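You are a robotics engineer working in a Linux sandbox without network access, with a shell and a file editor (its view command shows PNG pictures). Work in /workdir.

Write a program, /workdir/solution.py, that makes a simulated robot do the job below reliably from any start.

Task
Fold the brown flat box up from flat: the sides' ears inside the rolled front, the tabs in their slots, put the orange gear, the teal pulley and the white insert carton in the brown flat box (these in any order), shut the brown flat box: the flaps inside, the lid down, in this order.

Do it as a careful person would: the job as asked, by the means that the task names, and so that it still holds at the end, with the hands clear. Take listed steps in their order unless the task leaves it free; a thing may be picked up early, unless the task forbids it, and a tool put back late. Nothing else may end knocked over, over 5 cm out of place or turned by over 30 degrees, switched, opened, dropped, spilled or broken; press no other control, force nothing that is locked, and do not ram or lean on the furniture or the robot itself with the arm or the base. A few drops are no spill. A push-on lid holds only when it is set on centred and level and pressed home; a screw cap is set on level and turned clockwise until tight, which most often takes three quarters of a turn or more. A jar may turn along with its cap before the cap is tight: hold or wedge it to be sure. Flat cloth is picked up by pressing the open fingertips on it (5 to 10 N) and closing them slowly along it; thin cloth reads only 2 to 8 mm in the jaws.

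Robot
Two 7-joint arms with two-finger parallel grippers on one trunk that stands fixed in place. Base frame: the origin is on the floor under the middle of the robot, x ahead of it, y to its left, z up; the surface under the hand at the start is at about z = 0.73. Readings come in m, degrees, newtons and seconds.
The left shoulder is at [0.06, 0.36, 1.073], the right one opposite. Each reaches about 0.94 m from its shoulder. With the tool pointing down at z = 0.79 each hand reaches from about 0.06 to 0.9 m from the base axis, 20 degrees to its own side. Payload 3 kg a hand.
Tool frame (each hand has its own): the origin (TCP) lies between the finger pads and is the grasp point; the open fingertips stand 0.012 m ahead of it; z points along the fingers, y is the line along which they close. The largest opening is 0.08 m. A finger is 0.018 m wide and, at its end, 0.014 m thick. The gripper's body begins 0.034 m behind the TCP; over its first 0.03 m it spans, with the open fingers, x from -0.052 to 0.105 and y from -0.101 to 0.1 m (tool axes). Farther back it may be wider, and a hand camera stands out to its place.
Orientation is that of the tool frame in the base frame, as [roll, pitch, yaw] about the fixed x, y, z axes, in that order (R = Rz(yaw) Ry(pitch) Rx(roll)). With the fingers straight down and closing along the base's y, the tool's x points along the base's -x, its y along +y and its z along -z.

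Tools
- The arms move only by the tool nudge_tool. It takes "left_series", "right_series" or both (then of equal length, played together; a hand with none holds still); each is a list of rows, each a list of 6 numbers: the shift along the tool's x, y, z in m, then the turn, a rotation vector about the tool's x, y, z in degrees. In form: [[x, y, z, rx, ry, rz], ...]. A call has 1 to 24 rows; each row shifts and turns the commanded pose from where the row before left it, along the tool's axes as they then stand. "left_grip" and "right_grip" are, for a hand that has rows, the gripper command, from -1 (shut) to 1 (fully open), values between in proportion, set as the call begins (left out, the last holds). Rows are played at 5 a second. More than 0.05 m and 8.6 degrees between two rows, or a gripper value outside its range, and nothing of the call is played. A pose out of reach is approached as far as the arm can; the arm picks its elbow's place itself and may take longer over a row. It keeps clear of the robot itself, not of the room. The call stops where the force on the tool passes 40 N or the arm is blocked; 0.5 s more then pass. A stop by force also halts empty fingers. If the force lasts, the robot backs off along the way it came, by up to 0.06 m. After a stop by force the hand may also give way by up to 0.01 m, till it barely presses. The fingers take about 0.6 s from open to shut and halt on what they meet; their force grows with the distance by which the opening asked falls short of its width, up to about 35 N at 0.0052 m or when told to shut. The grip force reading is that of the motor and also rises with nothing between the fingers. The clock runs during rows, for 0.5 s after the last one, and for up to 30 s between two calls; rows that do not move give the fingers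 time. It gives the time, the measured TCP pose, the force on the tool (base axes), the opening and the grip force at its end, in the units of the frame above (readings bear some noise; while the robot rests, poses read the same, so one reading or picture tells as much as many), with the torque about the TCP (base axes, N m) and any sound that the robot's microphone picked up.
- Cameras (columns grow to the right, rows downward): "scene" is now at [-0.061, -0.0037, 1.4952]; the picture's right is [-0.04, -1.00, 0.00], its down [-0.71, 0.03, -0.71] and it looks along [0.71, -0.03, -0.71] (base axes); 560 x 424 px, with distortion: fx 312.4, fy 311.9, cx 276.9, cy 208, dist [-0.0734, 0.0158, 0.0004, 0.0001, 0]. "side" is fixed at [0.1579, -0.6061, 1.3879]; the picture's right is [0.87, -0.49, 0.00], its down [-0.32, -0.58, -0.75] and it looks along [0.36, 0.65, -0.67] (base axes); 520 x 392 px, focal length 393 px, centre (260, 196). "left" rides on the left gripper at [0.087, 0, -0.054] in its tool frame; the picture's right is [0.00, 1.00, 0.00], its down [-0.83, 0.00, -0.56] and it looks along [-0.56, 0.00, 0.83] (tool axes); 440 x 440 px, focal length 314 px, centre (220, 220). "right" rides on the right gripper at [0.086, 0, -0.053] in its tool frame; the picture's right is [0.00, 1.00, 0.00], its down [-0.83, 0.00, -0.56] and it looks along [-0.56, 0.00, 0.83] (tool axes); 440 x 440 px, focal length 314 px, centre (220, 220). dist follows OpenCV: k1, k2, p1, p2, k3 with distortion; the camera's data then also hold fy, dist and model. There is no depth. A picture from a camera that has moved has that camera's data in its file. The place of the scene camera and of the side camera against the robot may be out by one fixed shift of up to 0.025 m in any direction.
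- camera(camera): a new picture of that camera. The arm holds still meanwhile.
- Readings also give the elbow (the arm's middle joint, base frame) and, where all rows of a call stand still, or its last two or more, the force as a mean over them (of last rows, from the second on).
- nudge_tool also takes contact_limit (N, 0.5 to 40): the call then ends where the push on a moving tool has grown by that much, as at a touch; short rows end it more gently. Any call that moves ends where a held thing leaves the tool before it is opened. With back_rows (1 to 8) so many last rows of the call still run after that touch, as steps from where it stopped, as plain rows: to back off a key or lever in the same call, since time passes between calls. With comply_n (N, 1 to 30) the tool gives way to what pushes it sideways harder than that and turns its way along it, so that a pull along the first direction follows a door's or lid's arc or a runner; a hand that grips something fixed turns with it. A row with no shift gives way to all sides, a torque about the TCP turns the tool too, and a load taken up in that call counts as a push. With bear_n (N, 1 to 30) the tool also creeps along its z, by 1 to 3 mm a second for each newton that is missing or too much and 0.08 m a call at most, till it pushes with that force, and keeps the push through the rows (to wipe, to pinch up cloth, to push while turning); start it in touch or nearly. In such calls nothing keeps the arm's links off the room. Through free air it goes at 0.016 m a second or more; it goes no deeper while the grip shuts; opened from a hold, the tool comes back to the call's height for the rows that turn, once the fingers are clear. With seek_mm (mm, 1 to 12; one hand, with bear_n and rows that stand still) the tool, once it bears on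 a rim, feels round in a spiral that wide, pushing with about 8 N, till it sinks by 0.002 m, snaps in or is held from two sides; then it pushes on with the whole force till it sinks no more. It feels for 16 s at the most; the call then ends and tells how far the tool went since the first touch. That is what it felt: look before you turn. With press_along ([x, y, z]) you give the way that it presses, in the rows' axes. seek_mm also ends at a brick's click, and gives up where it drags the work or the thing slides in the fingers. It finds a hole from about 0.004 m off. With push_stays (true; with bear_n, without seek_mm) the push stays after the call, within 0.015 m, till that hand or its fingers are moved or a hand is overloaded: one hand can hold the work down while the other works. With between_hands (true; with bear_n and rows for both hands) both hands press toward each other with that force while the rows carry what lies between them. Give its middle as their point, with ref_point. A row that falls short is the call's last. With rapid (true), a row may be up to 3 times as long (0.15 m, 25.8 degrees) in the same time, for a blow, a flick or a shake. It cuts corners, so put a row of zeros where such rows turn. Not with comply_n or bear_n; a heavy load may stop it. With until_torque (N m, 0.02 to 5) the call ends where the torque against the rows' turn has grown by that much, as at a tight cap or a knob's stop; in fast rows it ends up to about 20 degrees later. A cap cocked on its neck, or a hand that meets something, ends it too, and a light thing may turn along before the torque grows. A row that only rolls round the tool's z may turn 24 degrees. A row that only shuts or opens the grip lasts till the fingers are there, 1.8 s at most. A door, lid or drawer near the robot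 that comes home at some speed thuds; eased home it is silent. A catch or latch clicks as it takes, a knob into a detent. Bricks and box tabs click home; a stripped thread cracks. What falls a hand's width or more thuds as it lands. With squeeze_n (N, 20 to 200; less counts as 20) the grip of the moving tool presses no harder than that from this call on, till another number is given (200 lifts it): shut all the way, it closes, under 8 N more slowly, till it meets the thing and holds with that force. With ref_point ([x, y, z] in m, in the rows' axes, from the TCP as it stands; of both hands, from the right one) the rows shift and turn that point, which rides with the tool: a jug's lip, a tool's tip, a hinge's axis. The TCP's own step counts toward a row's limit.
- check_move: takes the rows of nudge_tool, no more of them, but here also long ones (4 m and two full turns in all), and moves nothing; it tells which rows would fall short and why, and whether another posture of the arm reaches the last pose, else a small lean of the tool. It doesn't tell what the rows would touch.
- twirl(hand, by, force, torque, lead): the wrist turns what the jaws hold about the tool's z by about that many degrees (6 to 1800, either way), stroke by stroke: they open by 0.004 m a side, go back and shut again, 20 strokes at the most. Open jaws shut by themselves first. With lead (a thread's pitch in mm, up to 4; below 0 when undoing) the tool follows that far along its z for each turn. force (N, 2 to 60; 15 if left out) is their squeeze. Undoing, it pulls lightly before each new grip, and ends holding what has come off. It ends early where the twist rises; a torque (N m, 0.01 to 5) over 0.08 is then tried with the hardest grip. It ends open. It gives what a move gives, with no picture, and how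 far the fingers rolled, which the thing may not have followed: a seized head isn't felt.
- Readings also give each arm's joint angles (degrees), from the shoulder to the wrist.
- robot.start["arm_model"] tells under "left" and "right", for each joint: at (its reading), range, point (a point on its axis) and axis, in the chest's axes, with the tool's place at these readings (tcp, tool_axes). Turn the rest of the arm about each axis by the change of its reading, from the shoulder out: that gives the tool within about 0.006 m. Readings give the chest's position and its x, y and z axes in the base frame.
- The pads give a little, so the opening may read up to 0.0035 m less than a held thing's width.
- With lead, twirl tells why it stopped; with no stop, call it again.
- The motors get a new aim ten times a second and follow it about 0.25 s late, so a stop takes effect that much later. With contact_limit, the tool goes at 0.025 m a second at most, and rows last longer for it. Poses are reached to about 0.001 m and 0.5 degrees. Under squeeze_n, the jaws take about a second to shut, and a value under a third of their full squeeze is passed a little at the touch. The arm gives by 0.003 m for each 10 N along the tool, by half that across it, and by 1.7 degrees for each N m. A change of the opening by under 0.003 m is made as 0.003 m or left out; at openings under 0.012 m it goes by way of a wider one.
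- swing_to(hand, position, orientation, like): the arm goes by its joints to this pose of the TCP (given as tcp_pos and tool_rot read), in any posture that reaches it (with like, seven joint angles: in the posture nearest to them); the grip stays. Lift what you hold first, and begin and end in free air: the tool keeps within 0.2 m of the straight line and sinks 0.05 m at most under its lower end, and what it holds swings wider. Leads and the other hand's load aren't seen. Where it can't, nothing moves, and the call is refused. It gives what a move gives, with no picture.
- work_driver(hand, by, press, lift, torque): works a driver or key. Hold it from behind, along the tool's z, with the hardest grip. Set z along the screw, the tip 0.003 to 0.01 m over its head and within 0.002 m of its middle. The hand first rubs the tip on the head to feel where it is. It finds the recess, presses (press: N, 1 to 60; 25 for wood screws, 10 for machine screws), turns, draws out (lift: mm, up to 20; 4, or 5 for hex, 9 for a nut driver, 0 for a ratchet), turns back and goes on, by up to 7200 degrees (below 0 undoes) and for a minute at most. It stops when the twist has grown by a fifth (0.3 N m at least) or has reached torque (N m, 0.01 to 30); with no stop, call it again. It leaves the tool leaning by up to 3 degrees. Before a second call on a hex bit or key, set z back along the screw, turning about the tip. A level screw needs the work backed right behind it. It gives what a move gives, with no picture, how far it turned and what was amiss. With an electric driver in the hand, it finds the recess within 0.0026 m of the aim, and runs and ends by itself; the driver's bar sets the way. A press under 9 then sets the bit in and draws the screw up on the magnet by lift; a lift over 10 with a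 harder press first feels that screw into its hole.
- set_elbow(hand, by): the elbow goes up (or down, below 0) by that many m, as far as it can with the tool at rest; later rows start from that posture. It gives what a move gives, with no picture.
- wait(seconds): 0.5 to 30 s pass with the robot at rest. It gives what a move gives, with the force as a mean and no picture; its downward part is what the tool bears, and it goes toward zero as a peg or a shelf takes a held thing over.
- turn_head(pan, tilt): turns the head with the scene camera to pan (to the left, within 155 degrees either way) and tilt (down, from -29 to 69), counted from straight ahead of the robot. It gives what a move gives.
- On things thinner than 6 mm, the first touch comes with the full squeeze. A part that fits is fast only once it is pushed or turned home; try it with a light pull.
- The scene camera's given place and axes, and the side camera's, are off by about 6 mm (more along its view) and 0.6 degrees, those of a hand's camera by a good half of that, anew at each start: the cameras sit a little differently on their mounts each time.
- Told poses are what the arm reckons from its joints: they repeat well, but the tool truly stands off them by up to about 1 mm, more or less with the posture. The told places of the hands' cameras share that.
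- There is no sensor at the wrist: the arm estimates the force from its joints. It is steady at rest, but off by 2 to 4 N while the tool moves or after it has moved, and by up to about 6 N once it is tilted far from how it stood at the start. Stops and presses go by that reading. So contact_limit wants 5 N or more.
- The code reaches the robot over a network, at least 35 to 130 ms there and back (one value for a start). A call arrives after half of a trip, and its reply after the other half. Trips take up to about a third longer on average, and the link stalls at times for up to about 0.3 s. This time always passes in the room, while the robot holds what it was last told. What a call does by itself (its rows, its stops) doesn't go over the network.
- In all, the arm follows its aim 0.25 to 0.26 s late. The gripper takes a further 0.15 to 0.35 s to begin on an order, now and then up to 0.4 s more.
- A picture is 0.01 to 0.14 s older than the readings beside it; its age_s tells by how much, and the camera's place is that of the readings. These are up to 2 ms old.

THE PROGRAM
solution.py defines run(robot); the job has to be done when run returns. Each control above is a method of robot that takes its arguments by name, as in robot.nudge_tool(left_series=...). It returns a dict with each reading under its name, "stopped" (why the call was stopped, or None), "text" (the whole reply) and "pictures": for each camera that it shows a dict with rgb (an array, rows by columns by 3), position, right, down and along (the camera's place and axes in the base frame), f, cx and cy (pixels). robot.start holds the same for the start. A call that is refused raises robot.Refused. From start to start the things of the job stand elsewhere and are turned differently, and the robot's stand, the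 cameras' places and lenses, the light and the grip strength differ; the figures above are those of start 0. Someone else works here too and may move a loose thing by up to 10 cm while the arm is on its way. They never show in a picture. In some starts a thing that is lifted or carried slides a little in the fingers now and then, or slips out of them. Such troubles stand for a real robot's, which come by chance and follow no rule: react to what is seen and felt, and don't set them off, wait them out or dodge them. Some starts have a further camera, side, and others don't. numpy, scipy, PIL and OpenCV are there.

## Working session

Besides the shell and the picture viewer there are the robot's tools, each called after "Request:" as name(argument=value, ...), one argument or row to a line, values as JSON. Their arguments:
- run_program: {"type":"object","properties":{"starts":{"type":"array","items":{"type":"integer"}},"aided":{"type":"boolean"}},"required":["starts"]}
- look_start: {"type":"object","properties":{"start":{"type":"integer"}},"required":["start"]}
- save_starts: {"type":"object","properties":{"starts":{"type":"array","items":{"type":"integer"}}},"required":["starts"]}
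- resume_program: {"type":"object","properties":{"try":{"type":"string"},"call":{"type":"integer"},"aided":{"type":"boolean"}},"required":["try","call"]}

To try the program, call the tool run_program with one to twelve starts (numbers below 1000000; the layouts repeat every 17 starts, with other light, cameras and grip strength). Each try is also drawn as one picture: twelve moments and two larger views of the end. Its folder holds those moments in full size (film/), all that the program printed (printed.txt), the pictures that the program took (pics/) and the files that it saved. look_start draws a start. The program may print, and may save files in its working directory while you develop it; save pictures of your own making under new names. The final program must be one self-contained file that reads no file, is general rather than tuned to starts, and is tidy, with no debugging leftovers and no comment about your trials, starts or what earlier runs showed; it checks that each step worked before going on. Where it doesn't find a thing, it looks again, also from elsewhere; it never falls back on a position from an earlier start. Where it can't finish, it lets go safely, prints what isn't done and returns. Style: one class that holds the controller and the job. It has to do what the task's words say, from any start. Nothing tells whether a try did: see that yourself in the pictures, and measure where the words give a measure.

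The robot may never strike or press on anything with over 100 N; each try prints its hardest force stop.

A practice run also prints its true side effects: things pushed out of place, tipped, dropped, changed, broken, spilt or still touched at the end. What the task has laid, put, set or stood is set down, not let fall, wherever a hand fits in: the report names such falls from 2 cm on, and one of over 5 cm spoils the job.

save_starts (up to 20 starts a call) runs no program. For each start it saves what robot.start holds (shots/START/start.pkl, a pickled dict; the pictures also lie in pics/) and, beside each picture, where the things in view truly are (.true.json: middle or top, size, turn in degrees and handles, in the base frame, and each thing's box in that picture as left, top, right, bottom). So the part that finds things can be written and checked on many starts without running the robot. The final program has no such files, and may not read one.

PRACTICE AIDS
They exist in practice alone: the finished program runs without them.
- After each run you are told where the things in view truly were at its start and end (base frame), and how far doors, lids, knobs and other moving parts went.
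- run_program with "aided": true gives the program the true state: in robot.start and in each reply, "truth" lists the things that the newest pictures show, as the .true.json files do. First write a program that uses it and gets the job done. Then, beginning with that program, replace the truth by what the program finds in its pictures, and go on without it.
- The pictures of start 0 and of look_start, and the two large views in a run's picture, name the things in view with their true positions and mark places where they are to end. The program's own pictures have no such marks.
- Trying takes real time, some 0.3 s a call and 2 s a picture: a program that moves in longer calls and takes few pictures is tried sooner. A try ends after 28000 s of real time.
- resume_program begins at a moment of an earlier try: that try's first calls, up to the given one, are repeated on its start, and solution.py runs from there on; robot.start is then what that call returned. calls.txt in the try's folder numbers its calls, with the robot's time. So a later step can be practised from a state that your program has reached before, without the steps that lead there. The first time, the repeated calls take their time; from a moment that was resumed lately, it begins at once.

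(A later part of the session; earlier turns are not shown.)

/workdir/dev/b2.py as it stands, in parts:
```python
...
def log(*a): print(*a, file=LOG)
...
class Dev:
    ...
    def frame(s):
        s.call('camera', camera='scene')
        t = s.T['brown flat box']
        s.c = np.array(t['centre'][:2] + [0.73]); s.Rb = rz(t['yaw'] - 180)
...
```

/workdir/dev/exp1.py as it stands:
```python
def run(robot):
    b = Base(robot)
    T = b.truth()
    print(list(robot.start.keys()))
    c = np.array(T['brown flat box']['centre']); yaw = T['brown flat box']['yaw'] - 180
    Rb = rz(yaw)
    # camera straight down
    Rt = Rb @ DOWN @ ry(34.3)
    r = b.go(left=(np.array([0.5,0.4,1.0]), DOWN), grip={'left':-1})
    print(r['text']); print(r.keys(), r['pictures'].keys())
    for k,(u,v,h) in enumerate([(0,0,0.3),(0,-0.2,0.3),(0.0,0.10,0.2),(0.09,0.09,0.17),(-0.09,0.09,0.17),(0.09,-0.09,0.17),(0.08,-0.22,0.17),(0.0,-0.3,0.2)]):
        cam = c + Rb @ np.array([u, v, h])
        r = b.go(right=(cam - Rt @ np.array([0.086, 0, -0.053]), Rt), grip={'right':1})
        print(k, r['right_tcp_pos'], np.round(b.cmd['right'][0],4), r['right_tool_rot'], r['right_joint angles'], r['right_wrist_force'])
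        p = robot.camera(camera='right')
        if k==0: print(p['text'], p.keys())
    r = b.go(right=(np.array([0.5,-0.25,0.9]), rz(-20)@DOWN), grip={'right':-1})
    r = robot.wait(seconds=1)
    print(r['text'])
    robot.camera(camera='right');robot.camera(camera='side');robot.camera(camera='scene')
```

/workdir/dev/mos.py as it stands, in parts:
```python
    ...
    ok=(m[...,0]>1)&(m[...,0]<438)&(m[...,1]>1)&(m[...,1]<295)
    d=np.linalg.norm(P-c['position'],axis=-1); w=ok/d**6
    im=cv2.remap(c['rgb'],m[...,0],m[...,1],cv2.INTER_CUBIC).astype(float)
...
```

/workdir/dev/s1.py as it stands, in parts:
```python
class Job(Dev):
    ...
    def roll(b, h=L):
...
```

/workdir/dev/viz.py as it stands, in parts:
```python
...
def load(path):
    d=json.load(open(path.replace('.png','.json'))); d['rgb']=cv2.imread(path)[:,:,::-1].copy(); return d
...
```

View /workdir/v/m.png

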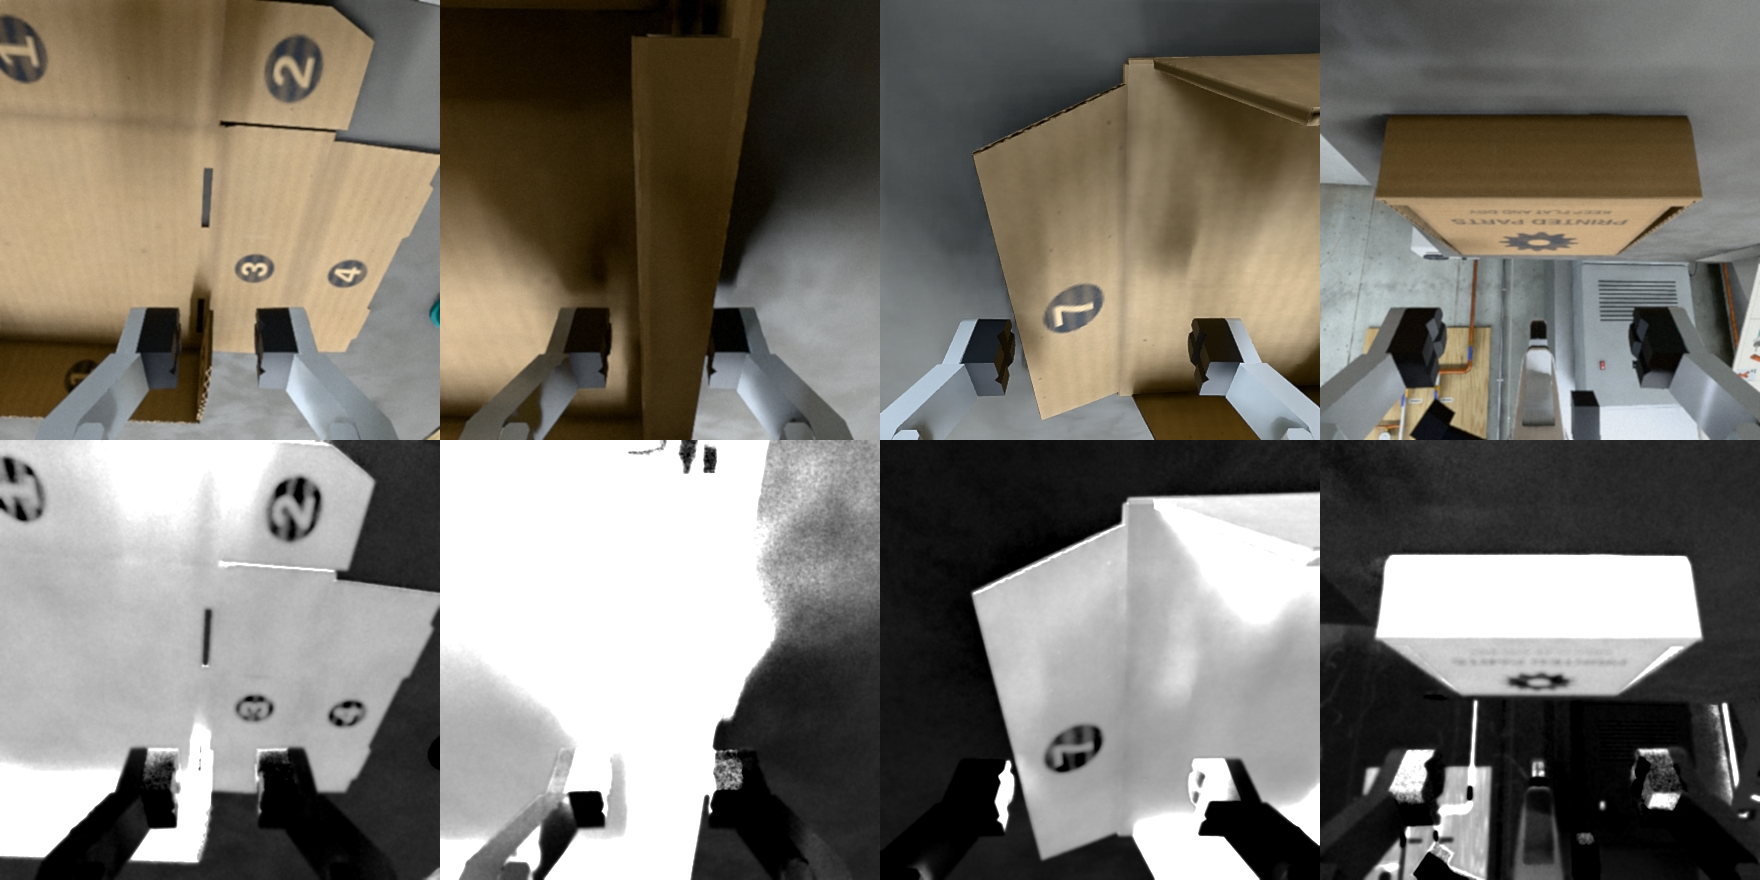

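```bash
mkdir -p /workdir/src; cd /workdir
cat > src/a_head.py <<'E'
"""Fold a flat mailer box, pack three things into it and shut it.

Lengths are in mm, angles in degrees.  The box frame has its origin on the
table under the middle of the base: u runs to the far side wall, v to the front
(the robot's left), and the lid lies towards -v.  A hand pose is
(x, y, z, yaw, lean x, lean y): the tool points down, is turned by yaw, and its
upper end is then leant towards the given direction.
"""
import itertools

import cv2
import numpy as np
from scipy.optimize import least_squares
from scipy.spatial.transform import Rotation

LEFT, RIGHT = 'left', 'right'
OTHER = {LEFT: RIGHT, RIGHT: LEFT}
SIGN = {LEFT: 1, RIGHT: -1}
TIP = 12.4          # fingertips ahead of the TCP
FLANK = 8.8         # half the width of a finger
FINGER = 14.2       # thickness of a finger
CARD = 3.0
HALF = 86.5         # middle of the base to its creases


def sin(angle):
    return np.sin(np.radians(angle))


def cos(angle):
    return np.cos(np.radians(angle))


def turn(vector):
    """Matrix of a rotation vector given in degrees."""
    return cv2.Rodrigues(np.radians(np.asarray(vector, float)))[0]


def flat_turn(angle):
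    return np.array([[cos(angle), -sin(angle)], [sin(angle), cos(angle)]])


def tool_axes(pose):
    return turn([-pose[5], pose[4], 0]) @ turn([0, 0, pose[3]]) @ np.diag([-1., 1., -1.])


def die_line():
    """Panels of the blank: parent, point on the crease, way out from it, outline, printed disc."""
    def mirrored(*half):
        return [(s * u, v) for u, v in half for s in (1, -1)]

    panels = {
        'base': (None, (0, 0), (0, 0), mirrored((HALF, HALF), (HALF, -HALF)), None),
        'front': ('base', (0, HALF), (0, 1), mirrored((87.5, HALF), (88, 138.5)), (0, 112)),
        'rim': ('front', (0, 137.7), (0, 1), mirrored((84, 137.7), (84, 144.1)), None),
        'inner wall': ('rim', (0, 144.1), (0, 1), mirrored((84, 144.1), (81, 193.5)), (0, 170.4)),
        'back': ('base', (0, -HALF), (0, -1), mirrored((87, -HALF), (87, -138.5)), (0, -112.2)),
        'lid': ('back', (0, -137.8), (0, -1), mirrored((83.3, -137.8), (83.3, -301.3)), None),
        'flap': ('lid', (0, -300.8), (0, -1), mirrored((77.7, -300.8), (65.8, -343.7)), (0, -322.1))}
    side = [(HALF, 83.2), (137.5, 83.2), (137.5, -83.2), (HALF, -83.2)]
    ear = [(89.4, 83.2), (135.8, 83.2), (135.8, 123.2), (125.5, 143), (89.4, 143)]
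    tab = [(30, 193.5), (32, 196.6), (63, 196.6), (65, 193.5)]
    wing = [(82, -144.3), (91, -146), (100, -151.6), (108, -161), (115, -171.8), (125.5, -192.3),
            (125.5, -277.7), (82, -294.5)]
    for name, s in (('near', -1), ('far', 1)):
        panels[name + ' side'] = ('base', (s * HALF, 0), (s, 0), np.multiply(side, (s, 1)), (s * 111.9, 0))
        panels[name + ' tab'] = ('inner wall', (0, 193.5), (0, 1), np.multiply(tab, (s, 1)), None)
        panels[name + ' wing'] = ('lid', (s * 82, 0), (s, 0), np.multiply(wing, (s, 1)), (s * 103.5, -219.3))
        for end, t in (('front', 1), ('back', -1)):
            panels[f'{name} {end} ear'] = (name + ' side', (0, t * 83.2), (0, t), np.multiply(ear, (s, t)),
                                           (s * 112.7, t * 113))
    return panels


PANELS = die_line()


class BoxPacker:
    """Controller for both arms, the models of what they see, and the job."""

    def __init__(self, robot):
        self.robot = robot
        self.reply = robot.start
        self.table = 730.0
        self.edge = None                    # x of the table's near edge
        self.box = np.zeros(3)              # x, y, yaw
        self.angle = dict.fromkeys(PANELS, 0.0)
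        self.things = {}
        self.mount = {camera: np.zeros(6) for camera in (LEFT, RIGHT, 'scene')}
        self.aim = {hand: np.zeros(6) for hand in OTHER}
        self.held = None                    # hand and place by which the box is held down
        self.rest_force = np.zeros(3)
        for hand in OTHER:
            self.aim[hand] = self.measured(hand)

E
cat > src/b_arms.py <<'E'
    # ------------------------------------------------------------------ arms

    def call(self, control, **arguments):
        self.reply = getattr(self.robot, control)(**arguments)

    def measured(self, hand):
        axes = Rotation.from_euler('xyz', self.reply[hand + '_tool_rot'], degrees=True).as_matrix()
        up = -axes[:, 2]
        lean = np.degrees(up[:2] / np.sinc(np.arccos(min(up[2], 1.0)) / np.pi))
        upright = turn([-lean[1], lean[0], 0]).T @ axes
        yaw = np.degrees(np.arctan2(-upright[1, 0], -upright[0, 0]))
        yaw += 360 * round((self.aim[hand][3] - yaw) / 360)
        return np.r_[1000 * np.array(self.reply[hand + '_tcp_pos']), yaw, lean]

    def opening(self, hand):
        return 1000 * self.reply[hand + '_grip_width']

    def force(self, hand):
        """Force on the tool in box axes."""
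        return turn([0, 0, -self.box[2]]) @ self.reply[hand + '_wrist_force']

    def tool_pose(self, point, yaw, lean=(0, 0), offset=(0, 0)):
        """Pose that puts the fingertips' middle, moved by offset within their plane, at a point of the base frame."""
        pose = np.r_[point, yaw, lean].astype(float)
        pose[:3] -= turn([-pose[5], pose[4], 0]) @ [offset[0], offset[1], -TIP]
        return pose

    def on_box(self, u, v, z, yaw, lean=(0, 0), offset=(0, 0), box=None):
        """As tool_pose, with everything given in the box frame."""
        box = self.box if box is None else box
        axes = flat_turn(box[2])
        return self.tool_pose(np.r_[box[:2] + axes @ (u, v), self.table + z], yaw + box[2], axes @ lean, axes @ offset)

    def tip(self, hand, offset=(0, 0)):
        """Where the fingertips (moved by offset) are, in the box frame."""
        pose, axes = self.measured(hand), flat_turn(self.box[2])
        point = pose[:3] + turn([-pose[5], pose[4], 0]) @ np.r_[axes @ offset, -TIP]
        return np.r_[axes.T @ (point[:2] - self.box[:2]), point[2] - self.table]

    @staticmethod
    def slack(hand, pose):
        """By how much the arm could stretch beyond a pose (or each of many)."""
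        tilt = np.radians(np.linalg.norm(pose[..., 4:], axis=-1, keepdims=True))
        up = np.concatenate([np.radians(pose[..., 4:]) * np.sinc(tilt / np.pi), np.cos(tilt)], -1)
        span = np.array([60, 360 * SIGN[hand], 1073]) - pose[..., :3] - 207 * up
        along = (span * up).sum(-1)
        return 719 - np.hypot(along, np.sqrt((span * span).sum(-1) - along ** 2) - 88)

    def play(self, paths, **options):
        """Send equally long lists of poses, one row each.  False if a contact limit ended the move."""
        for first in range(0, len(next(iter(paths.values()))), 24):
            series = {}
            for hand, path in paths.items():
                rows = series[hand + '_series'] = []
                for pose in path[first:first + 24]:
                    back = tool_axes(self.aim[hand]).T
                    twist = Rotation.from_matrix(back @ tool_axes(pose)).as_rotvec(degrees=True)
                    rows.append(np.r_[back @ (pose[:3] - self.aim[hand][:3]) / 1000, twist].tolist())
                    self.aim[hand] = pose
            self.call('nudge_tool', **series, **options)
            why = self.reply['stopped'] or next((key for key in self.reply if 'out of reach' in key), None)
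            if why:
                self.aim = {hand: self.measured(hand) for hand in OTHER}
                if 'as was asked' not in why:
                    raise RuntimeError(why)
                return False
        return True

    def move(self, hand, *poses, step=40.0, gap=None, free=False, **options):
        """Go through the poses.  After a free move the aim is set to where the hand truly is."""
        path, last = [], self.aim[hand]
        for pose in poses:
            change = pose - last
            count = max(np.linalg.norm(change[:3]) / step, (abs(change[3]) + np.linalg.norm(change[4:])) / 8, 1)
            path += list(np.linspace(last, pose, int(np.ceil(count)) + 1)[1:])
            last = pose
        if gap is not None:
            options[hand + '_grip'] = float(np.clip(gap / 40 - 1, -1, 1))
        arrived = self.play({hand: path}, **options)
        if free:
            self.aim[hand] = self.measured(hand)
        return arrived

    def move_both(self, left, right, rows):
        self.play({hand: np.linspace(self.aim[hand], pose, rows + 1)[1:]
                   for hand, pose in ((LEFT, left), (RIGHT, right))})

    def jaws(self, hand, gap, **options):
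        self.move(hand, self.aim[hand], gap=gap, **options)

    def raised(self, pose, height):
        return np.r_[pose[:2], max(pose[2], self.table + height + TIP), pose[3:]]

    def rise(self, hand, height=80):
        if self.held and self.held[0] == hand:
            self.held = None
        if self.aim[hand][2] < self.table + height + TIP - 2:
            self.move(hand, self.raised(self.aim[hand], height), free=True)

    def reach(self, hand, pose, gap=None, height=80):
        """Go up, across and down to a pose in free air."""
        self.rise(hand, height)
        self.move(hand, self.raised(pose, height), gap=gap, free=True)
        if pose[2] < self.table + height + TIP:
            self.move(hand, pose, free=True)

    def park(self, hand):
        yaw = np.clip(self.aim[hand][3], -90, 90)
        self.reach(hand, np.array([430, 400 if hand == LEFT else -520, self.table + 260, yaw, 0, 0]))

    def hold(self, hand, u, v, lean, gap=80):
        """Press the box onto the table with both fingertips, the hand leaning to its own side."""
        if self.held == (hand, u, v):
            return
        def pose(z):
            return self.on_box(u, v, CARD + FLANK * sin(lean) + z, -90 * SIGN[hand], (0, SIGN[hand] * lean))

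        self.reach(hand, pose(5), gap)
        self.rest_force = self.force(hand)
        self.move(hand, pose(-3), step=4)
        self.press(hand)
        self.held = (hand, u, v)

    def press(self, hand, sideways=(0, 0), down=26):
        """Move the aim of a hand in contact until it bears the given force."""
        for _ in range(4):
            force = self.force(hand) - self.rest_force
            missing = np.r_[sideways, min(down, force[2] + 18)] - force
            if np.abs(missing).max() < 2.5:
                break
            self.move(hand, self.aim[hand] - np.r_[0.37 * turn([0, 0, self.box[2]]) @ missing, 0, 0, 0], step=3)
        if (self.force(hand) - self.rest_force)[2] < down / 2:
            raise RuntimeError('the holding hand finds nothing to press on')

E
cat > src/c_sight.py <<'E'
    # ---------------------------------------------------------------- seeing

    def picture(self, camera):
        """A new picture with its camera's data, how card-like each pixel is, and which pixels the robot hides."""
        shot = self.robot.camera(camera=camera)['pictures'][camera]
        return self.prepare(camera, shot)

    def prepare(self, camera, shot):
        view = dict(shot, camera=camera, position=1000 * np.array(shot['position']),
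                    axes=Rotation.from_matrix(np.array([shot['right'], shot['down'], shot['along']]).T).as_matrix())
        colour = np.log(cv2.GaussianBlur(np.asarray(shot['rgb'], np.float32), (0, 0), 0.7) + 8)
        clear = np.ones(colour.shape[:2], np.uint8)
        if camera != 'scene':
            clear[300:] = 0
        for hand in OTHER:
            for block in self.arm_blocks(hand) if hand != camera else ():
                self.fill(clear, self.project(view, block), 0)
        tint = np.dstack([colour[..., 0] - colour[..., 2], colour[..., 0] - colour[..., 1]])
        grey = tint[..., 0] < np.percentile(tint[..., 0], 15) + 0.12
        view['tint'] = tint - np.median(tint[grey], 0)
        view['light'] = colour.mean(-1)
        view['card'] = np.clip((view['tint'][..., 0] - 0.06) / 0.2, 0, 1)
        view['clear'] = clear
        return view

    def arm_blocks(self, hand):
        """Corners of convex blocks that cover the fingers, the hand and the forearm."""
        def block(*ranges):
            return np.array(list(itertools.product(*ranges)), float)

        pose, spread = self.measured(hand), self.opening(hand) / 2 + 18
        fingers = np.r_[block((-12, 12), (-spread, spread), (15,)), block((-15, 15), (-spread - 12, spread + 12), (-34,))]
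        local = [fingers, block((-34, 34), (-104, 104), (-32, -110)), block((-55, 110), (-35, 35), (-40, -110)),
                 block((-55, 55), (-55, 55), (-100, -270))]
        blocks = [pose[:3] + corners @ tool_axes(pose).T for corners in local]
        ends = np.array([pose[:3] - 207 * tool_axes(pose)[:, 2], 1000 * np.array(self.reply[hand + '_elbow'])])
        return blocks + [(ends[:, None] + block((-60, 60), (-60, 60), (-60, 60))).reshape(-1, 3)]

    def camera_pose(self, view):
        mount = self.mount[view['camera']]
        return view['position'] + view['axes'] @ mount[:3], view['axes'] @ turn(mount[3:])

    def project(self, view, points):
        position, axes = self.camera_pose(view)
        local = (points - position) @ axes
        depth = np.maximum(local[..., 2], 10)
        x, y = local[..., 0] / depth, local[..., 1] / depth
        if 'dist' in view:
            k1, k2, p1, p2, k3 = view['dist']
            r = np.minimum(x * x + y * y, 2.0)
            gain = 1 + r * (k1 + r * (k2 + r * k3))
            x, y = x * gain + 2 * p1 * x * y + p2 * (r + 2 * x * x), y * gain + 2 * p2 * x * y + p1 * (r + 2 * y * y)
        return np.stack([view['cx'] + view['f'] * x, view['cy'] + view.get('fy', view['f']) * y], -1) - 0.5

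    @staticmethod
    def fill(image, pixels, value):
        cv2.fillConvexPoly(image, cv2.convexHull(np.round(8 * pixels).astype(np.int32)), value, shift=3)

    @staticmethod
    def sample(image, pixels):
        pixels = pixels.astype(np.float32)
        return cv2.remap(image, pixels[..., 0], pixels[..., 1], cv2.INTER_LINEAR)

    def shapes(self):
        """The box as it is believed to stand: (panel, corners, is card) for each panel and each disc facing up."""
        frames = {None: (turn([0, 0, self.box[2]]), np.r_[self.box[:2], self.table])}
        ring = 12.05 * np.c_[cos(np.arange(0, 360, 22.5)), sin(np.arange(0, 360, 22.5))]
        shapes = []
        for name, (parent, crease, out, outline, disc) in PANELS.items():
            axes, origin = frames[parent]
            pivot = np.r_[crease, CARD / 2]
            folded = axes @ turn([out[1] * self.angle[name], -out[0] * self.angle[name], 0])
            origin = origin + axes @ pivot - folded @ pivot
            frames[name] = folded, origin
            face = origin + np.asarray(outline) @ folded[:, :2].T
            shapes.append((name, np.concatenate([face, face + CARD * folded[:, 2]]), True))
            if disc:
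                shapes.append((name, origin + (disc + ring) @ folded[:, :2].T + CARD * folded[:, 2], False))
        return shapes

    def render(self, view):
        """Mask of the pixels where card is expected."""
        mask = np.zeros_like(view['clear'])
        eye = self.camera_pose(view)[0]
        shapes = self.shapes()
        level = {name: corners[:, 2].mean() for name, corners, card in shapes if card}
        for name, corners, card in sorted(shapes, key=lambda shape: level[shape[0]]):
            normal = np.cross(corners[4] - corners[0], corners[7] - corners[4])
            if card or (normal[2] > 0.7 * np.linalg.norm(normal) and normal @ (eye - corners[0]) > 0):
                self.fill(mask, self.project(view, corners), int(card))
        return mask

    def agreement(self, view):
        if 'evidence' not in view:
            view['evidence'] = (2 * view['card'] - 1) * view['clear']
        mask = self.render(view)
        return cv2.mean(view['evidence'], mask)[0] * cv2.countNonZero(mask)

    def best_box(self, view, candidates):
        def merit(box):
            self.box = box
            return self.agreement(view)

        self.box = max((np.array(box, float) for box in candidates), key=merit)

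    def climb(self, view, size):
        """Shift and turn the model in ever smaller steps while it covers the card better."""
        steps = np.r_[np.zeros((1, 3)), np.diag([1, 1, 0.3]), -np.diag([1, 1, 0.3]), [[0, 1, 0.3], [0, -1, -0.3]],
                      [[1, 0, 0.3], [-1, 0, -0.3], [1, 0, -0.3], [-1, 0, 0.3]]]
        while size > 1.5:
            before = self.box
            self.best_box(view, before + size * steps)
            if np.array_equal(before, self.box):
                size /= 2

    def best_angle(self, view, panel):
        def merit(angle):
            self.angle[panel] = float(angle)
            return self.agreement(view) - 0.5 * abs(angle - expected)

        expected = self.angle[panel]
        self.angle[panel] = float(max(range(0, 125, 4), key=merit))

    def find_edges(self, view, span):
        """Match points on the model's outline with the nearest card edge in the picture.

        Gives for each point its two corners, its place between them, the outward normal, the pixel of the
        edge, and whether an edge was found.
        """
        shapes = self.shapes()
        corners = np.concatenate([shape[1] for shape in shapes])
        pixels = self.project(view, corners)
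        marks, first = [], 0
        for _, shape, card in shapes:
            hull = first + cv2.convexHull(pixels[first:first + len(shape)].astype(np.float32), None, not card, False)
            for a, b in zip(hull.ravel(), np.roll(hull.ravel(), -1)):
                count = min(int(np.linalg.norm(pixels[b] - pixels[a]) / 7 + 0.65), 80)
                marks += [(a, b, (k + 0.5) / count) for k in range(count)]
            first += len(shape)
        a, b, share = (np.array(column) for column in zip(*marks))
        point = self.project(view, corners[a] + share[:, None] * (corners[b] - corners[a]))
        normal = (pixels[b] - pixels[a]) @ [[0, -1], [1, 0]]
        normal /= np.linalg.norm(normal, axis=1, keepdims=True)

        def across(image, offsets):
            return self.sample(image, point[:, None] + normal[:, None] * np.array(offsets)[:, None])

        visible = ((across(self.render(view), (-2.5, 0, 2.0, 3.5))[:, [0, 2, 3]] == (1, 0, 0)).all(1)
                   & across(view['clear'], (-5, 5)).all(1))
        offsets = np.arange(-span - 2, span + 2.1, 0.5)
        profile = across(view['card'], offsets)
        drop = profile[:, :-8] - profile[:, 8:]
        best = (drop - 0.3 * np.abs(offsets[4:-4]) / span).argmax(1)
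        slope = np.take_along_axis(np.maximum(-np.diff(profile), 0), best[:, None] + np.arange(8), 1) + 1e-6
        shift = offsets[best] + slope @ np.arange(0.25, 4, 0.5) / slope.sum(1)
        found = drop[np.arange(len(best)), best] > 0.45
        return [column[visible] for column in (a, b, share, normal, point + shift[:, None] * normal, found)]

    def fit(self, views, cameras=()):
        """Refine the box's place, its folded angles and the mounts of the named cameras.

        Gives for each view the share of the expected outline that was seen where the model has it.
        """
        loose = [name for name in PANELS if self.angle[name] > 1]
        start = np.concatenate([self.box, [self.angle[name] for name in loose]] + [np.zeros(6) for _ in cameras])
        spread = np.concatenate([[10, 10, 4], np.full(len(loose), 2.0)]
                                + [np.repeat([15, 0.6] if camera == 'scene' else [4, 0.4], 3) for camera in cameras])

        def errors(values, matches):
            self.box = values[:3].copy()
            self.angle.update(zip(loose, values[3:]))
            self.mount.update(zip(cameras, values[3 + len(loose):].reshape(-1, 6).copy()))
            corners = np.concatenate([shape[1] for shape in self.shapes()])
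            return [np.where(found, ((self.project(view, corners[a] + share[:, None] * (corners[b] - corners[a]))
                                      - edge) * normal).sum(1), 9)
                    for view, (a, b, share, normal, edge, found) in zip(views, matches)]

        values = np.concatenate([start[:3 + len(loose)]] + [self.mount[camera] for camera in cameras])
        for span in (12, 8, 4, 3) if cameras else (7, 3):
            matches = [self.find_edges(view, span) for view in views]
            values = least_squares(lambda x: np.concatenate(errors(x, matches) + [(x - start) / spread]), values,
                                   x_scale=spread, loss='cauchy', f_scale=span / 4, max_nfev=12, ftol=1e-4).x
            misses = errors(values, matches)
        return [(np.abs(miss) < 1.6).sum() / max(len(miss), 40) for miss in misses]

    def search(self, view):
        """Find the box anywhere in front of the robot."""
        self.best_box(view, itertools.product(range(450, 801, 50), range(-350, 151, 50), range(-60, 61, 20)))
        self.climb(view, 32)
        return self.fit([view])[0]

E
cat > dev/off.py <<'E'
import sys,pickle,time,json,glob; sys.path.insert(0,'/workdir/dev')
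import numpy as np, cv2
np.set_printoptions(precision=1,suppress=True,linewidth=200)
src=''.join(open(f).read() for f in sorted(glob.glob('/workdir/src/*.py')))
exec(src)
class Fake:
    def __init__(s,st): s.start=st
def start(n): 
    st=pickle.load(open(f'/workdir/shots/{n}/start.pkl','rb')); return BoxPacker(Fake(st)),st
def truth(n):
    T={}
    for f in glob.glob(f'/workdir/shots/{n}/pics/*.true.json'):
        for x in json.load(open(f))['things']: T[x['name']]=x
    return T
def tbox(T):
    b=T['brown flat box']; return np.r_[np.array(b['centre'][:2])*1000,b['yaw']%360-180]
def show(b,v,z=1):
    im=cv2.resize(np.ascontiguousarray(v['rgb'][:,:,::-1]),None,fx=z,fy=z); im[cv2.resize(v['clear'],None,fx=z,fy=z)==0]//=2
    a,bb,sh,n,e,f=b.find_edges(v,3); C=np.concatenate([s[1] for s in b.shapes()]); p=b.project(v,C[a]+sh[:,None]*(C[bb]-C[a]))
    for q,ee,ff in zip(p,e,f): cv2.circle(im,tuple(np.round((q+.5)*z-.5).astype(int).tolist()),1,(0,255,0) if ff and np.linalg.norm(q-ee)<1.6 else (0,0,255),-1)
    return im
def grid(ims,n,out='/workdir/v/m.png'):
    H=max(i.shape[0] for i in ims); W=max(i.shape[1] for i in ims)
    ims=[cv2.copyMakeBorder(i,0,H-i.shape[0],0,W-i.shape[1],0) for i in ims]
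    while len(ims)%n: ims.append(ims[0]*0)
    cv2.imwrite(out,np.vstack([np.hstack(ims[i:i+n]) for i in range(0,len(ims),n)]))
E
cat > dev/o1.py <<'E'
exec(open('/workdir/dev/off.py').read())
ims=[]
for n in range(17):
    b,st=start(n); t=time.time(); v=b.prepare('scene',st['pictures']['scene']); q=b.search(v); T=tbox(truth(n))
    print(n,'%.2f'%q,b.box-T,'%.1fs'%(time.time()-t),end=' ')
    v2=b.prepare('right',st['pictures']['right']); b.climb(v2,8); q=b.fit([v2])[0]; print('| right %.2f'%q,b.box-T)
    if n in(0,1,6,12): ims+=[show(b,v2)]; b.search(v); ims+=[show(b,v)]
grid(ims,4)
E
python3 dev/o1.py
```

```text
0 0.77 [13.1 10.4 -0.3] 2.2s | right 0.62 [ 2.6  0.7 -0.7]
1 0.90 [-18.9  20.3  -0.8] 2.4s | right 0.69 [-0.1  7.1 -0.1]
2 0.16 [-163.5   72.1 -104.6] 2.3s | right 0.59 [  -0.8   -0.4 -180.2]
3 0.20 [-322.4   91.5   34.3] 2.5s | right 0.00 [-330.4   91.5   34.3]
4 0.85 [-10.3   1.3   0.4] 2.3s | right 0.80 [0.4 7.1 0.2]
5 0.83 [-18.5 -16.7  -0.9] 2.4s | right 0.87 [ 2.7  0.  -0.5]
6 0.93 [-11.2  21.   -1.3] 2.3s | right 0.67 [ 0.  -2.2 -0.3]
7 0.97 [ 4.  -9.8 -0.6] 2.2s | right 0.79 [-1.4 -0.2 -0.4]
8 0.61 [-9.9  4.   0.4] 2.3s | right 0.75 [-2.9 -1.9 -0.1]
9 1.00 [ -7.6 -15.4  -0.1] 2.4s | right 0.57 [ 3.4  4.9 -0.5]
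10 0.96 [-11.9  26.1  -0.9] 2.3s | right 0.62 [-1.8  1.3 -0.1]
11 0.48 [ -4.  -10.1   0.5] 2.5s | right 0.81 [ 4.5 -0.6  0.5]
12 0.60 [17.5  7.1 -1.3] 2.4s | right 0.56 [1.  2.7 0.5]
13 0.43 [19.7  9.  -0.5] 2.3s | right 0.88 [-1.2 -5.  -0.1]
14 1.00 [-33.4 -11.9  -0.8] 2.3s | right 0.64 [ 0.8 -4.8 -0.2]
15 0.77 [-8.4 -4.   0.7] 2.3s | right 0.51 [-1.7  2.   1.3]
16 0.63 [ 0.2 10.2 -0.4] 2.4s | right 0.89 [1.  0.  0.4]
```

View /workdir/v/m.png

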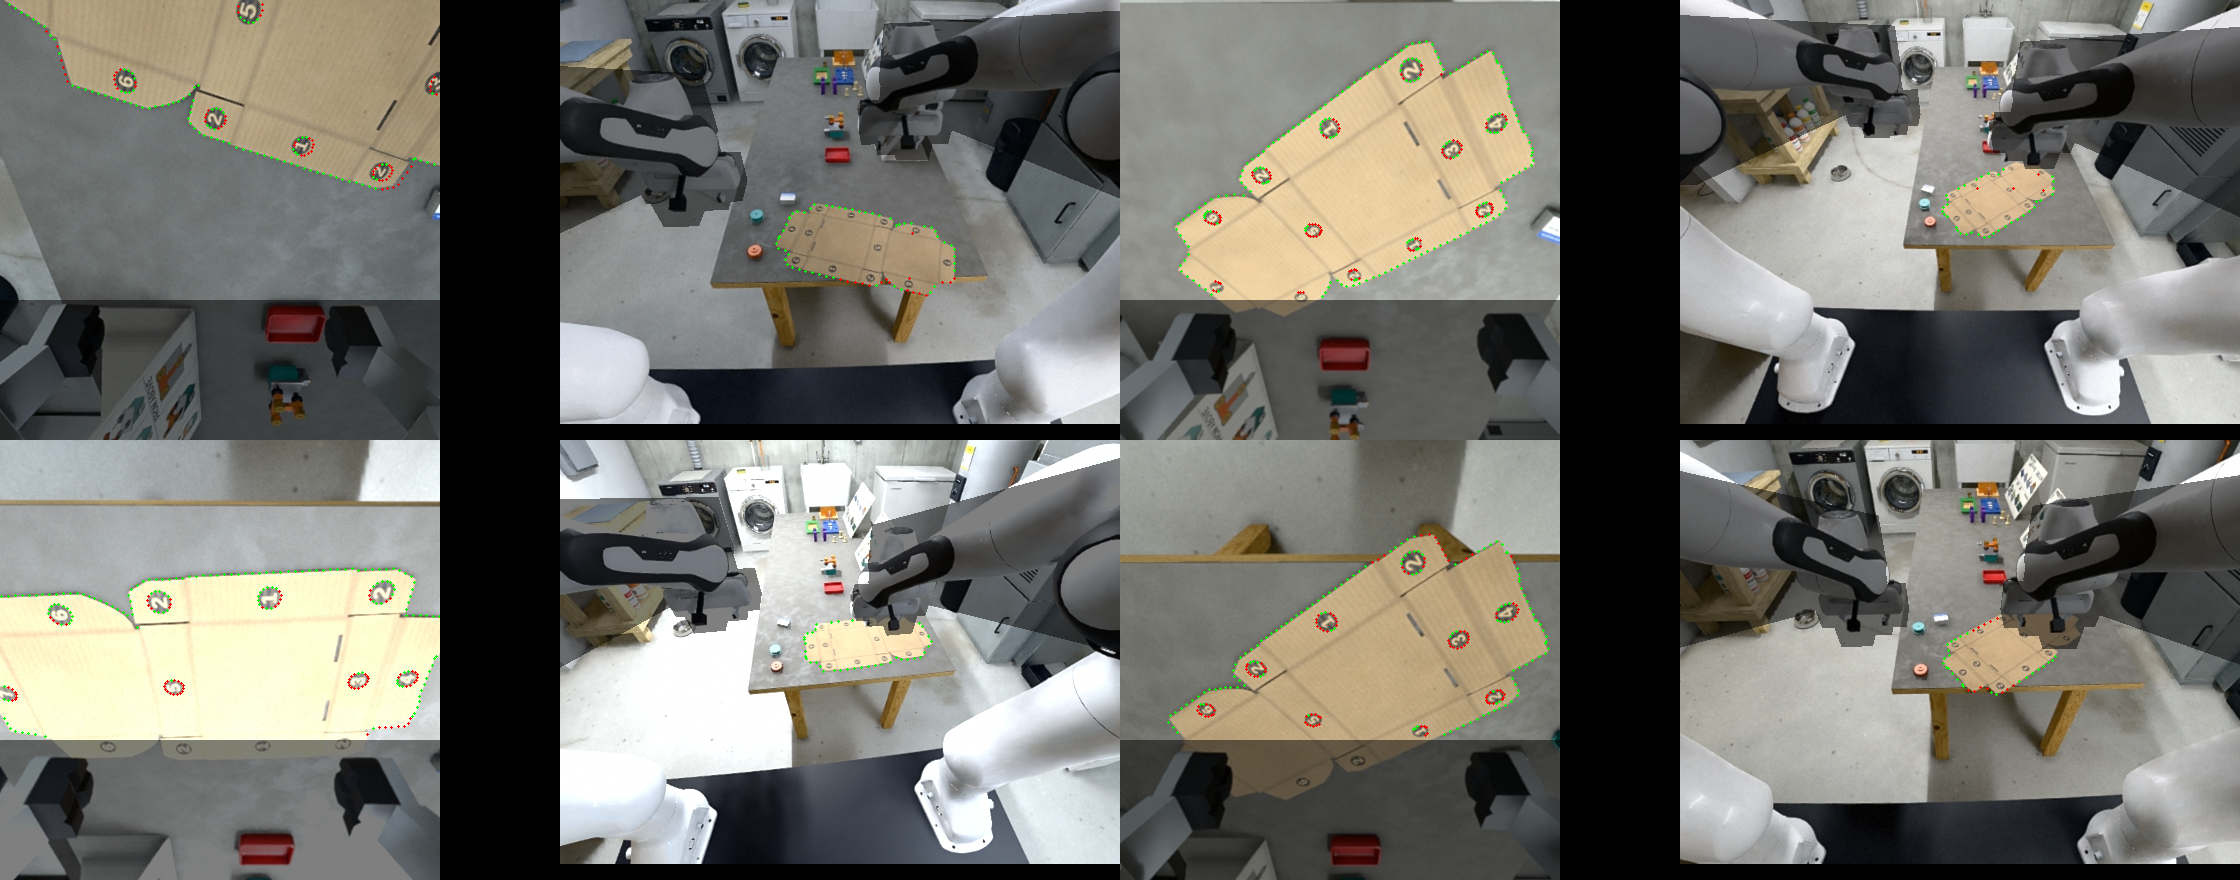

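```bash
cd /workdir; cat > dev/o2.py <<'E'
exec(open('/workdir/dev/off.py').read())
ims=[]
for n in (2,3,11,13,6,8):
    b,st=start(n); v=b.prepare('scene',st['pictures']['scene']); ims.append(np.vstack([v['rgb'][150:330,130:440,::-1],np.dstack([(v['card']*255).astype(np.uint8)]*3)[150:330,130:440]]))
grid(ims,3,'/workdir/v/o.png')
E
python3 dev/o2.py
```

```text
(no output)
```

View /workdir/v/o.png

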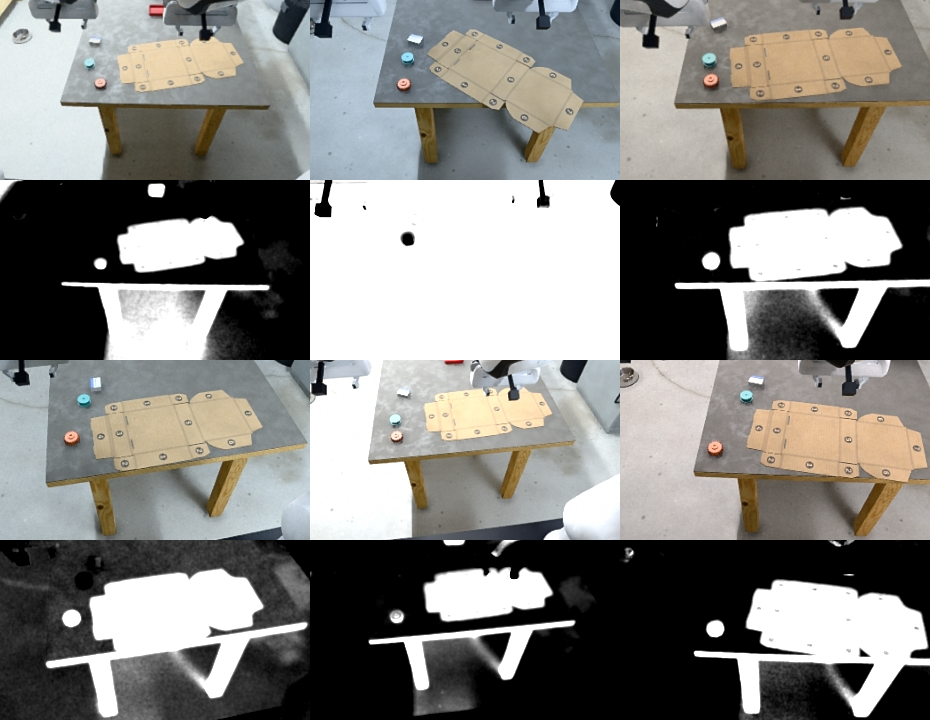

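```bash
cd /workdir; python3 - <<'E'
p='src/c_sight.py'; s=open(p).read()
a=s.index("        tint = np.dstack"); b=s.index("    def arm_blocks")
s=s[:a]+'''        top = self.project(view, self.table_points(range(520, 951, 8), range(-550, 151, 8)))
        tint = np.dstack([colour[..., 0] - colour[..., 2], colour[..., 0] - colour[..., 1]])
        tints = self.sample(tint, top)[self.sample(clear, top) > 0]
        if len(tints) < 30:
            tints = tint[clear > 0]
        view['tint'] = tint - np.median(tints[tints[:, 0] < np.percentile(tints[:, 0], 15) + 0.1], 0)
        view['light'] = colour.mean(-1)
        view['card'] = np.clip((view['tint'][..., 0] - 0.06) / 0.2, 0, 1)
        view['clear'] = clear
        if self.edge is not None:
            for y in range(-900, 500, 100):
                self.fill(clear, self.project(view, self.table_points((self.edge - 200, self.edge + 8), (y, y + 100))
                                              .reshape(-1, 3)), 0)
        view['evidence'] = (2 * view['card'] - 1) * clear
        return view

    def table_points(self, xs, ys, height=0):
        return np.stack(np.meshgrid(xs, ys, self.table + height, indexing='ij'), -1)[:, :, 0]

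    def find_table_edge(self, view):
        """The near edge is where the wooden rim gives way to the grey top."""
        xs = np.arange(280, 600, 2)
        tint = self.sample(view['tint'][..., 0], self.project(view, self.table_points(xs, range(-450, 101, 5))))
        self.edge = xs[3 + np.median(tint[:-6] - tint[6:], 1).argmax()]

'''+s[b:]
s=s.replace('''        if 'evidence' not in view:
            view['evidence'] = (2 * view['card'] - 1) * view['clear']
''','')
s=s.replace("marks += [(a, b, (k + 0.5) / count) for k in range(count)]","marks += [(a, b, (k + 0.5) / count, card) for k in range(count)]")
s=s.replace("a, b, share = (np.array(column)","a, b, share, outline = (np.array(column)")
a=s.index("        profile = across(view['card'], offsets)"); b=s.index("        return [column[visible]")
s=s[:a]+'''        dark = 2 * across(view['light'], offsets)
        coarse = np.where(outline[:, None], across(view['card'], offsets), dark)
        fine = np.where(outline[:, None], across(view['tint'][..., 0], offsets), np.exp(dark / 2))
        drop = np.minimum(coarse[:, :-8] - coarse[:, 8:], 1.2)
        best = (drop - 0.3 * np.abs(offsets[4:-4]) / span).argmax(1)
        slope = np.take_along_axis(np.maximum(-np.diff(fine), 0), best[:, None] + np.arange(8), 1) ** 2 + 1e-9
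        shift = offsets[best] + slope @ np.arange(0.25, 4, 0.5) / slope.sum(1)
        found = drop[np.arange(len(best)), best] > 0.4
'''+s[b:]
open(p,'w').write(s)
E
cat > dev/o1.py <<'E'
exec(open('/workdir/dev/off.py').read())
ims=[]
for n in range(17):
    b,st=start(n); t=time.time(); v=b.prepare('scene',st['pictures']['scene']); b.find_table_edge(v); v=b.prepare('scene',st['pictures']['scene']); q=b.search(v); T=tbox(truth(n))
    print(n,b.edge,'%.2f'%q,b.box-T,'%.1fs'%(time.time()-t),end=' ')
    v2=b.prepare('right',st['pictures']['right']); b.climb(v2,8); q=b.fit([v2])[0]; print('| right %.2f'%q,b.box-T, np.array(b.fit([v2],['right'])))
    if n in(0,1,6): ims+=[show(b,v2)]
grid(ims,3)
E
python3 dev/o1.py
```

```text
0 410 1.00 [13.  10.  -0.6] 2.2s | right 0.74 [ 2.5  0.4 -0.7] [1.]
1 386 0.88 [-16.8  19.8  -0.6] 2.4s | right 0.98 [ 0.2  6.8 -0.1] [1.]
2 432 0.93 [-15.3  20.9   0.1] 2.4s | right 1.00 [-0.8 -0.5 -0.2] [1.]
3 424 0.97 [-20.2 -18.9  -0.5] 2.3s | right 0.98 [ 2.2  0.8 -0.3] [1.]
4 388 0.94 [-9.7 -0.6  0.3] 2.3s | right 0.86 [0.4 7.3 0.2] [1.]
5 432 0.96 [-18.2 -18.1  -0.4] 2.4s | right 0.95 [ 2.3  0.1 -0.4] [1.]
6 440 0.95 [-9.9 20.5 -1.1] 2.3s | right 0.00 [246.1  20.5  -1.1] [0.]
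7 402 0.99 [ 4.3 -9.8 -0.6] 2.3s | right 0.93 [-1.1 -0.4 -0.5] [1.]
8 386 0.78 [-7.6  0.9 -0.2] 2.4s | right 0.97 [-3.  -1.7 -0.1] [1.]
9 446 0.98 [ -6.9 -16.4   0.1] 2.3s | right 0.80 [ 3.4  4.5 -0.5] [1.]
10 488 0.94 [-10.9  25.8  -0.8] 2.6s | right 0.99 [-1.6  1.7 -0.1] [1.]
11 446 0.73 [  0.7 -12.3  -0.1] 2.3s | right 0.93 [ 4.7 -0.5  0.4] [1.]
12 520 0.57 [20.4  6.8 -0.6] 2.3s | right 0.98 [0.7 2.8 0.4] [1.]
13 406 0.77 [14.   4.6 -0.6] 2.2s | right 1.00 [-1.1 -4.9 -0.1] [1.]
14 372 0.98 [-30.5 -12.6  -0.6] 2.3s | right 0.78 [-0.1 -3.9 -0.2] [1.]
15 490 0.95 [-8.7 -4.5  0.5] 2.2s | right 0.63 [-3.3  0.6  0.8] [1.]
16 400 0.85 [ 2.3  7.5 -0.3] 2.2s | right 0.00 [266.3   7.5   9.3] [0.]
```

```bash
cd /workdir; python3 - <<'E'
p='src/c_sight.py'; s=open(p).read()
a=s.index("        top = self.project(view"); b=s.index("    def table_points")
s=s[:a]+'''        for y in range(-900, 500, 100):
            self.fill(clear, self.project(view, self.table_points((self.edge - 200, self.edge + 8), (y, y + 100))
                                          .reshape(-1, 3)), 0)
        view['clear'] = clear
        tint = np.dstack([colour[..., 0] - colour[..., 2], colour[..., 0] - colour[..., 1]])
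        top = self.project(view, self.table_points(range(400, 951, 6), range(-600, 251, 6)))
        bare = self.sample(tint, top)[self.sample(clear & ~self.render(view), top) > 0]
        if len(bare) > 100:
            self.grey[camera] = np.median(bare[bare[:, 0] < np.percentile(bare[:, 0], 25) + 0.1], 0)
        view['tint'] = tint - self.grey[camera]
        view['light'] = colour.mean(-1)
        view['card'] = np.clip((view['tint'][..., 0] - 0.06) / 0.2, 0, 1)
        view['evidence'] = (2 * view['card'] - 1) * clear
        return view

'''+s[b:]
open(p,'w').write(s)
p='src/a_head.py'; s=open(p).read()
s=s.replace("self.edge = None                    # x of the table's near edge","self.edge = 0.0                     # x of the table's near edge")
s=s.replace("        self.aim = {hand: np.zeros(6)","        self.grey = {camera: np.zeros(2, np.float32) for camera in self.mount}\n        self.aim = {hand: np.zeros(6)")
open(p,'w').write(s)
E
python3 dev/o1.py | awk '{printf "%s ; ", $0} NR%2==0{print ""}' | tr -s ' '
cat > dev/o3.py <<'E'
exec(open('/workdir/dev/off.py').read())
from viz import load
b,st=start(11); b.arm_blocks=lambda h:[]; b.edge=446; b.box=np.array([605,-70,6.])
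V=[b.prepare(n[4:],load(f'/workdir/runs/045_start11/pics/{n}.png')) for n in ('006_left','008_left','011_left','046_right','048_right','051_right','074_scene')]
t=time.time(); print(np.array(b.fit(V,['left','right','scene']))*100,time.time()-t); np.set_printoptions(precision=2); print(b.box,b.mount)
for f in sorted(glob.glob('/workdir/runs/045_start11/pics/*[t].png')):
    b.box=np.array([608,-75,5.]); v=b.prepare(f.split('_')[-1][:-4],load(f)); b.climb(v,8); q=b.fit([v])[0]; print(f[-13:-4],'%.2f'%q,b.box-[605.27,-70.63,6.17],end=' | ')
E
python3 dev/o3.py
```

```text
0 410 1.00 [13. 10. -0.6] 2.3s | right 0.73 [ 2.5 0.4 -0.7] [1.] ; 1 386 0.88 [-16.8 19.8 -0.6] 2.3s | right 0.98 [ 0.2 6.8 -0.1] [1.] ; 
2 432 0.93 [-15.3 20.9 0.1] 2.3s | right 1.00 [-0.8 -0.5 -0.2] [1.] ; 3 424 0.97 [-20.2 -18.9 -0.5] 2.2s | right 0.98 [ 2.2 0.8 -0.3] [1.] ; 
4 388 0.94 [-9.7 -0.6 0.3] 2.2s | right 0.86 [0.4 7.3 0.2] [1.] ; 5 432 0.96 [-18.2 -18.1 -0.4] 2.4s | right 0.95 [ 2.3 0.1 -0.4] [1.] ; 
6 440 0.95 [-9.9 20.5 -1.1] 2.2s | right 0.97 [-0.1 -2.4 -0.4] [1.] ; 7 402 0.99 [ 4.3 -9.8 -0.6] 2.2s | right 0.93 [-1.1 -0.4 -0.5] [1.] ; 
8 386 0.78 [-7.6 0.9 -0.2] 2.3s | right 0.97 [-3. -1.7 -0.1] [1.] ; 9 446 0.98 [ -6.9 -16.4 0.1] 2.3s | right 0.80 [ 3.4 4.5 -0.5] [1.] ; 
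10 488 0.94 [-10.9 25.8 -0.8] 2.4s | right 0.99 [-1.6 1.7 -0.1] [1.] ; 11 446 0.73 [ 0.7 -12.3 -0.1] 2.4s | right 0.93 [ 4.7 -0.5 0.4] [1.] ; 
12 520 0.57 [20.4 6.8 -0.6] 2.4s | right 0.98 [0.7 2.8 0.4] [1.] ; 13 406 0.77 [14. 4.6 -0.6] 2.1s | right 1.00 [-1.1 -4.9 -0.1] [1.] ; 
14 372 0.98 [-30.5 -12.6 -0.6] 2.2s | right 0.78 [-0.1 -3.9 -0.2] [1.] ; 15 490 0.95 [-8.7 -4.5 0.5] 2.2s | right 0.63 [-3.3 0.6 0.8] [1.] ; 
16 400 0.85 [ 2.3 7.5 -0.3] 2.2s | right 1.00 [ 1. -0.1 0.4] [1.] ; [ 99.1  97.4 100.  100.   99.2  99.5  96.6] 0.684424877166748
[605.19 -70.49   5.85] {'left': array([ 1.43,  3.27,  1.7 ,  0.16, -0.23,  0.39]), 'right': array([-0.65, -1.36, -4.84,  0.45,  0.05,  0.61]), 'scene': array([-10.51,  -6.47,  28.05,  -0.41,  -0.1 ,   0.58])}
/000_left 0.96 [-2.29 -1.04 -0.36] | 000_right 0.99 [ 0.18  0.25 -0.38] | /006_left 1.00 [-0.26 -0.08 -0.44] | /008_left 0.99 [ 0.19  0.04 -0.25] | /011_left 1.00 [-0.09  0.2  -0.29] | /013_left 0.98 [-0.51  0.31 -0.36] | /016_left 0.92 [ 0.66  0.44 -0.45] | /018_left 1.00 [ 0.04  0.79 -0.37] | /020_left 0.89 [-1.49  0.33 -0.56] | /023_left 0.98 [-0.52 -1.06 -0.53] | /025_left 0.99 [-0.15  0.59 -0.27] | /027_left 0.98 [ 0.5  -0.91 -0.33] | /030_left 0.93 [-0.35  0.98 -0.25] | /032_left 0.95 [-1.84 -0.71 -0.45] | /035_left 0.00 [ 2.73 -4.37 -1.17] | /037_left 0.03 [-17.29  -4.13  -1.23] | /040_left 0.92 [-1.78  1.31 -0.43] | 046_right 1.00 [-0.19 -0.02 -0.26] | 048_right 0.99 [-0.13  0.4  -0.33] | 051_right 0.99 [ 0.15  0.11 -0.37] | 053_right 0.99 [ 0.25  0.15 -0.35] | 056_right 0.97 [-1.2  -0.19 -0.28] | 058_right 0.99 [-0.73  1.13 -0.37] | 061_right 1.00 [ 1.38  0.44 -0.29] | 063_right 0.91 [ 1.59  0.19 -0.38] | 065_right 0.96 [-0.09  0.95 -0.17] | 067_right 0.98 [ 0.03  0.19 -0.18] | 070_right 1.00 [ 0.06  0.99 -0.24] | 
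```

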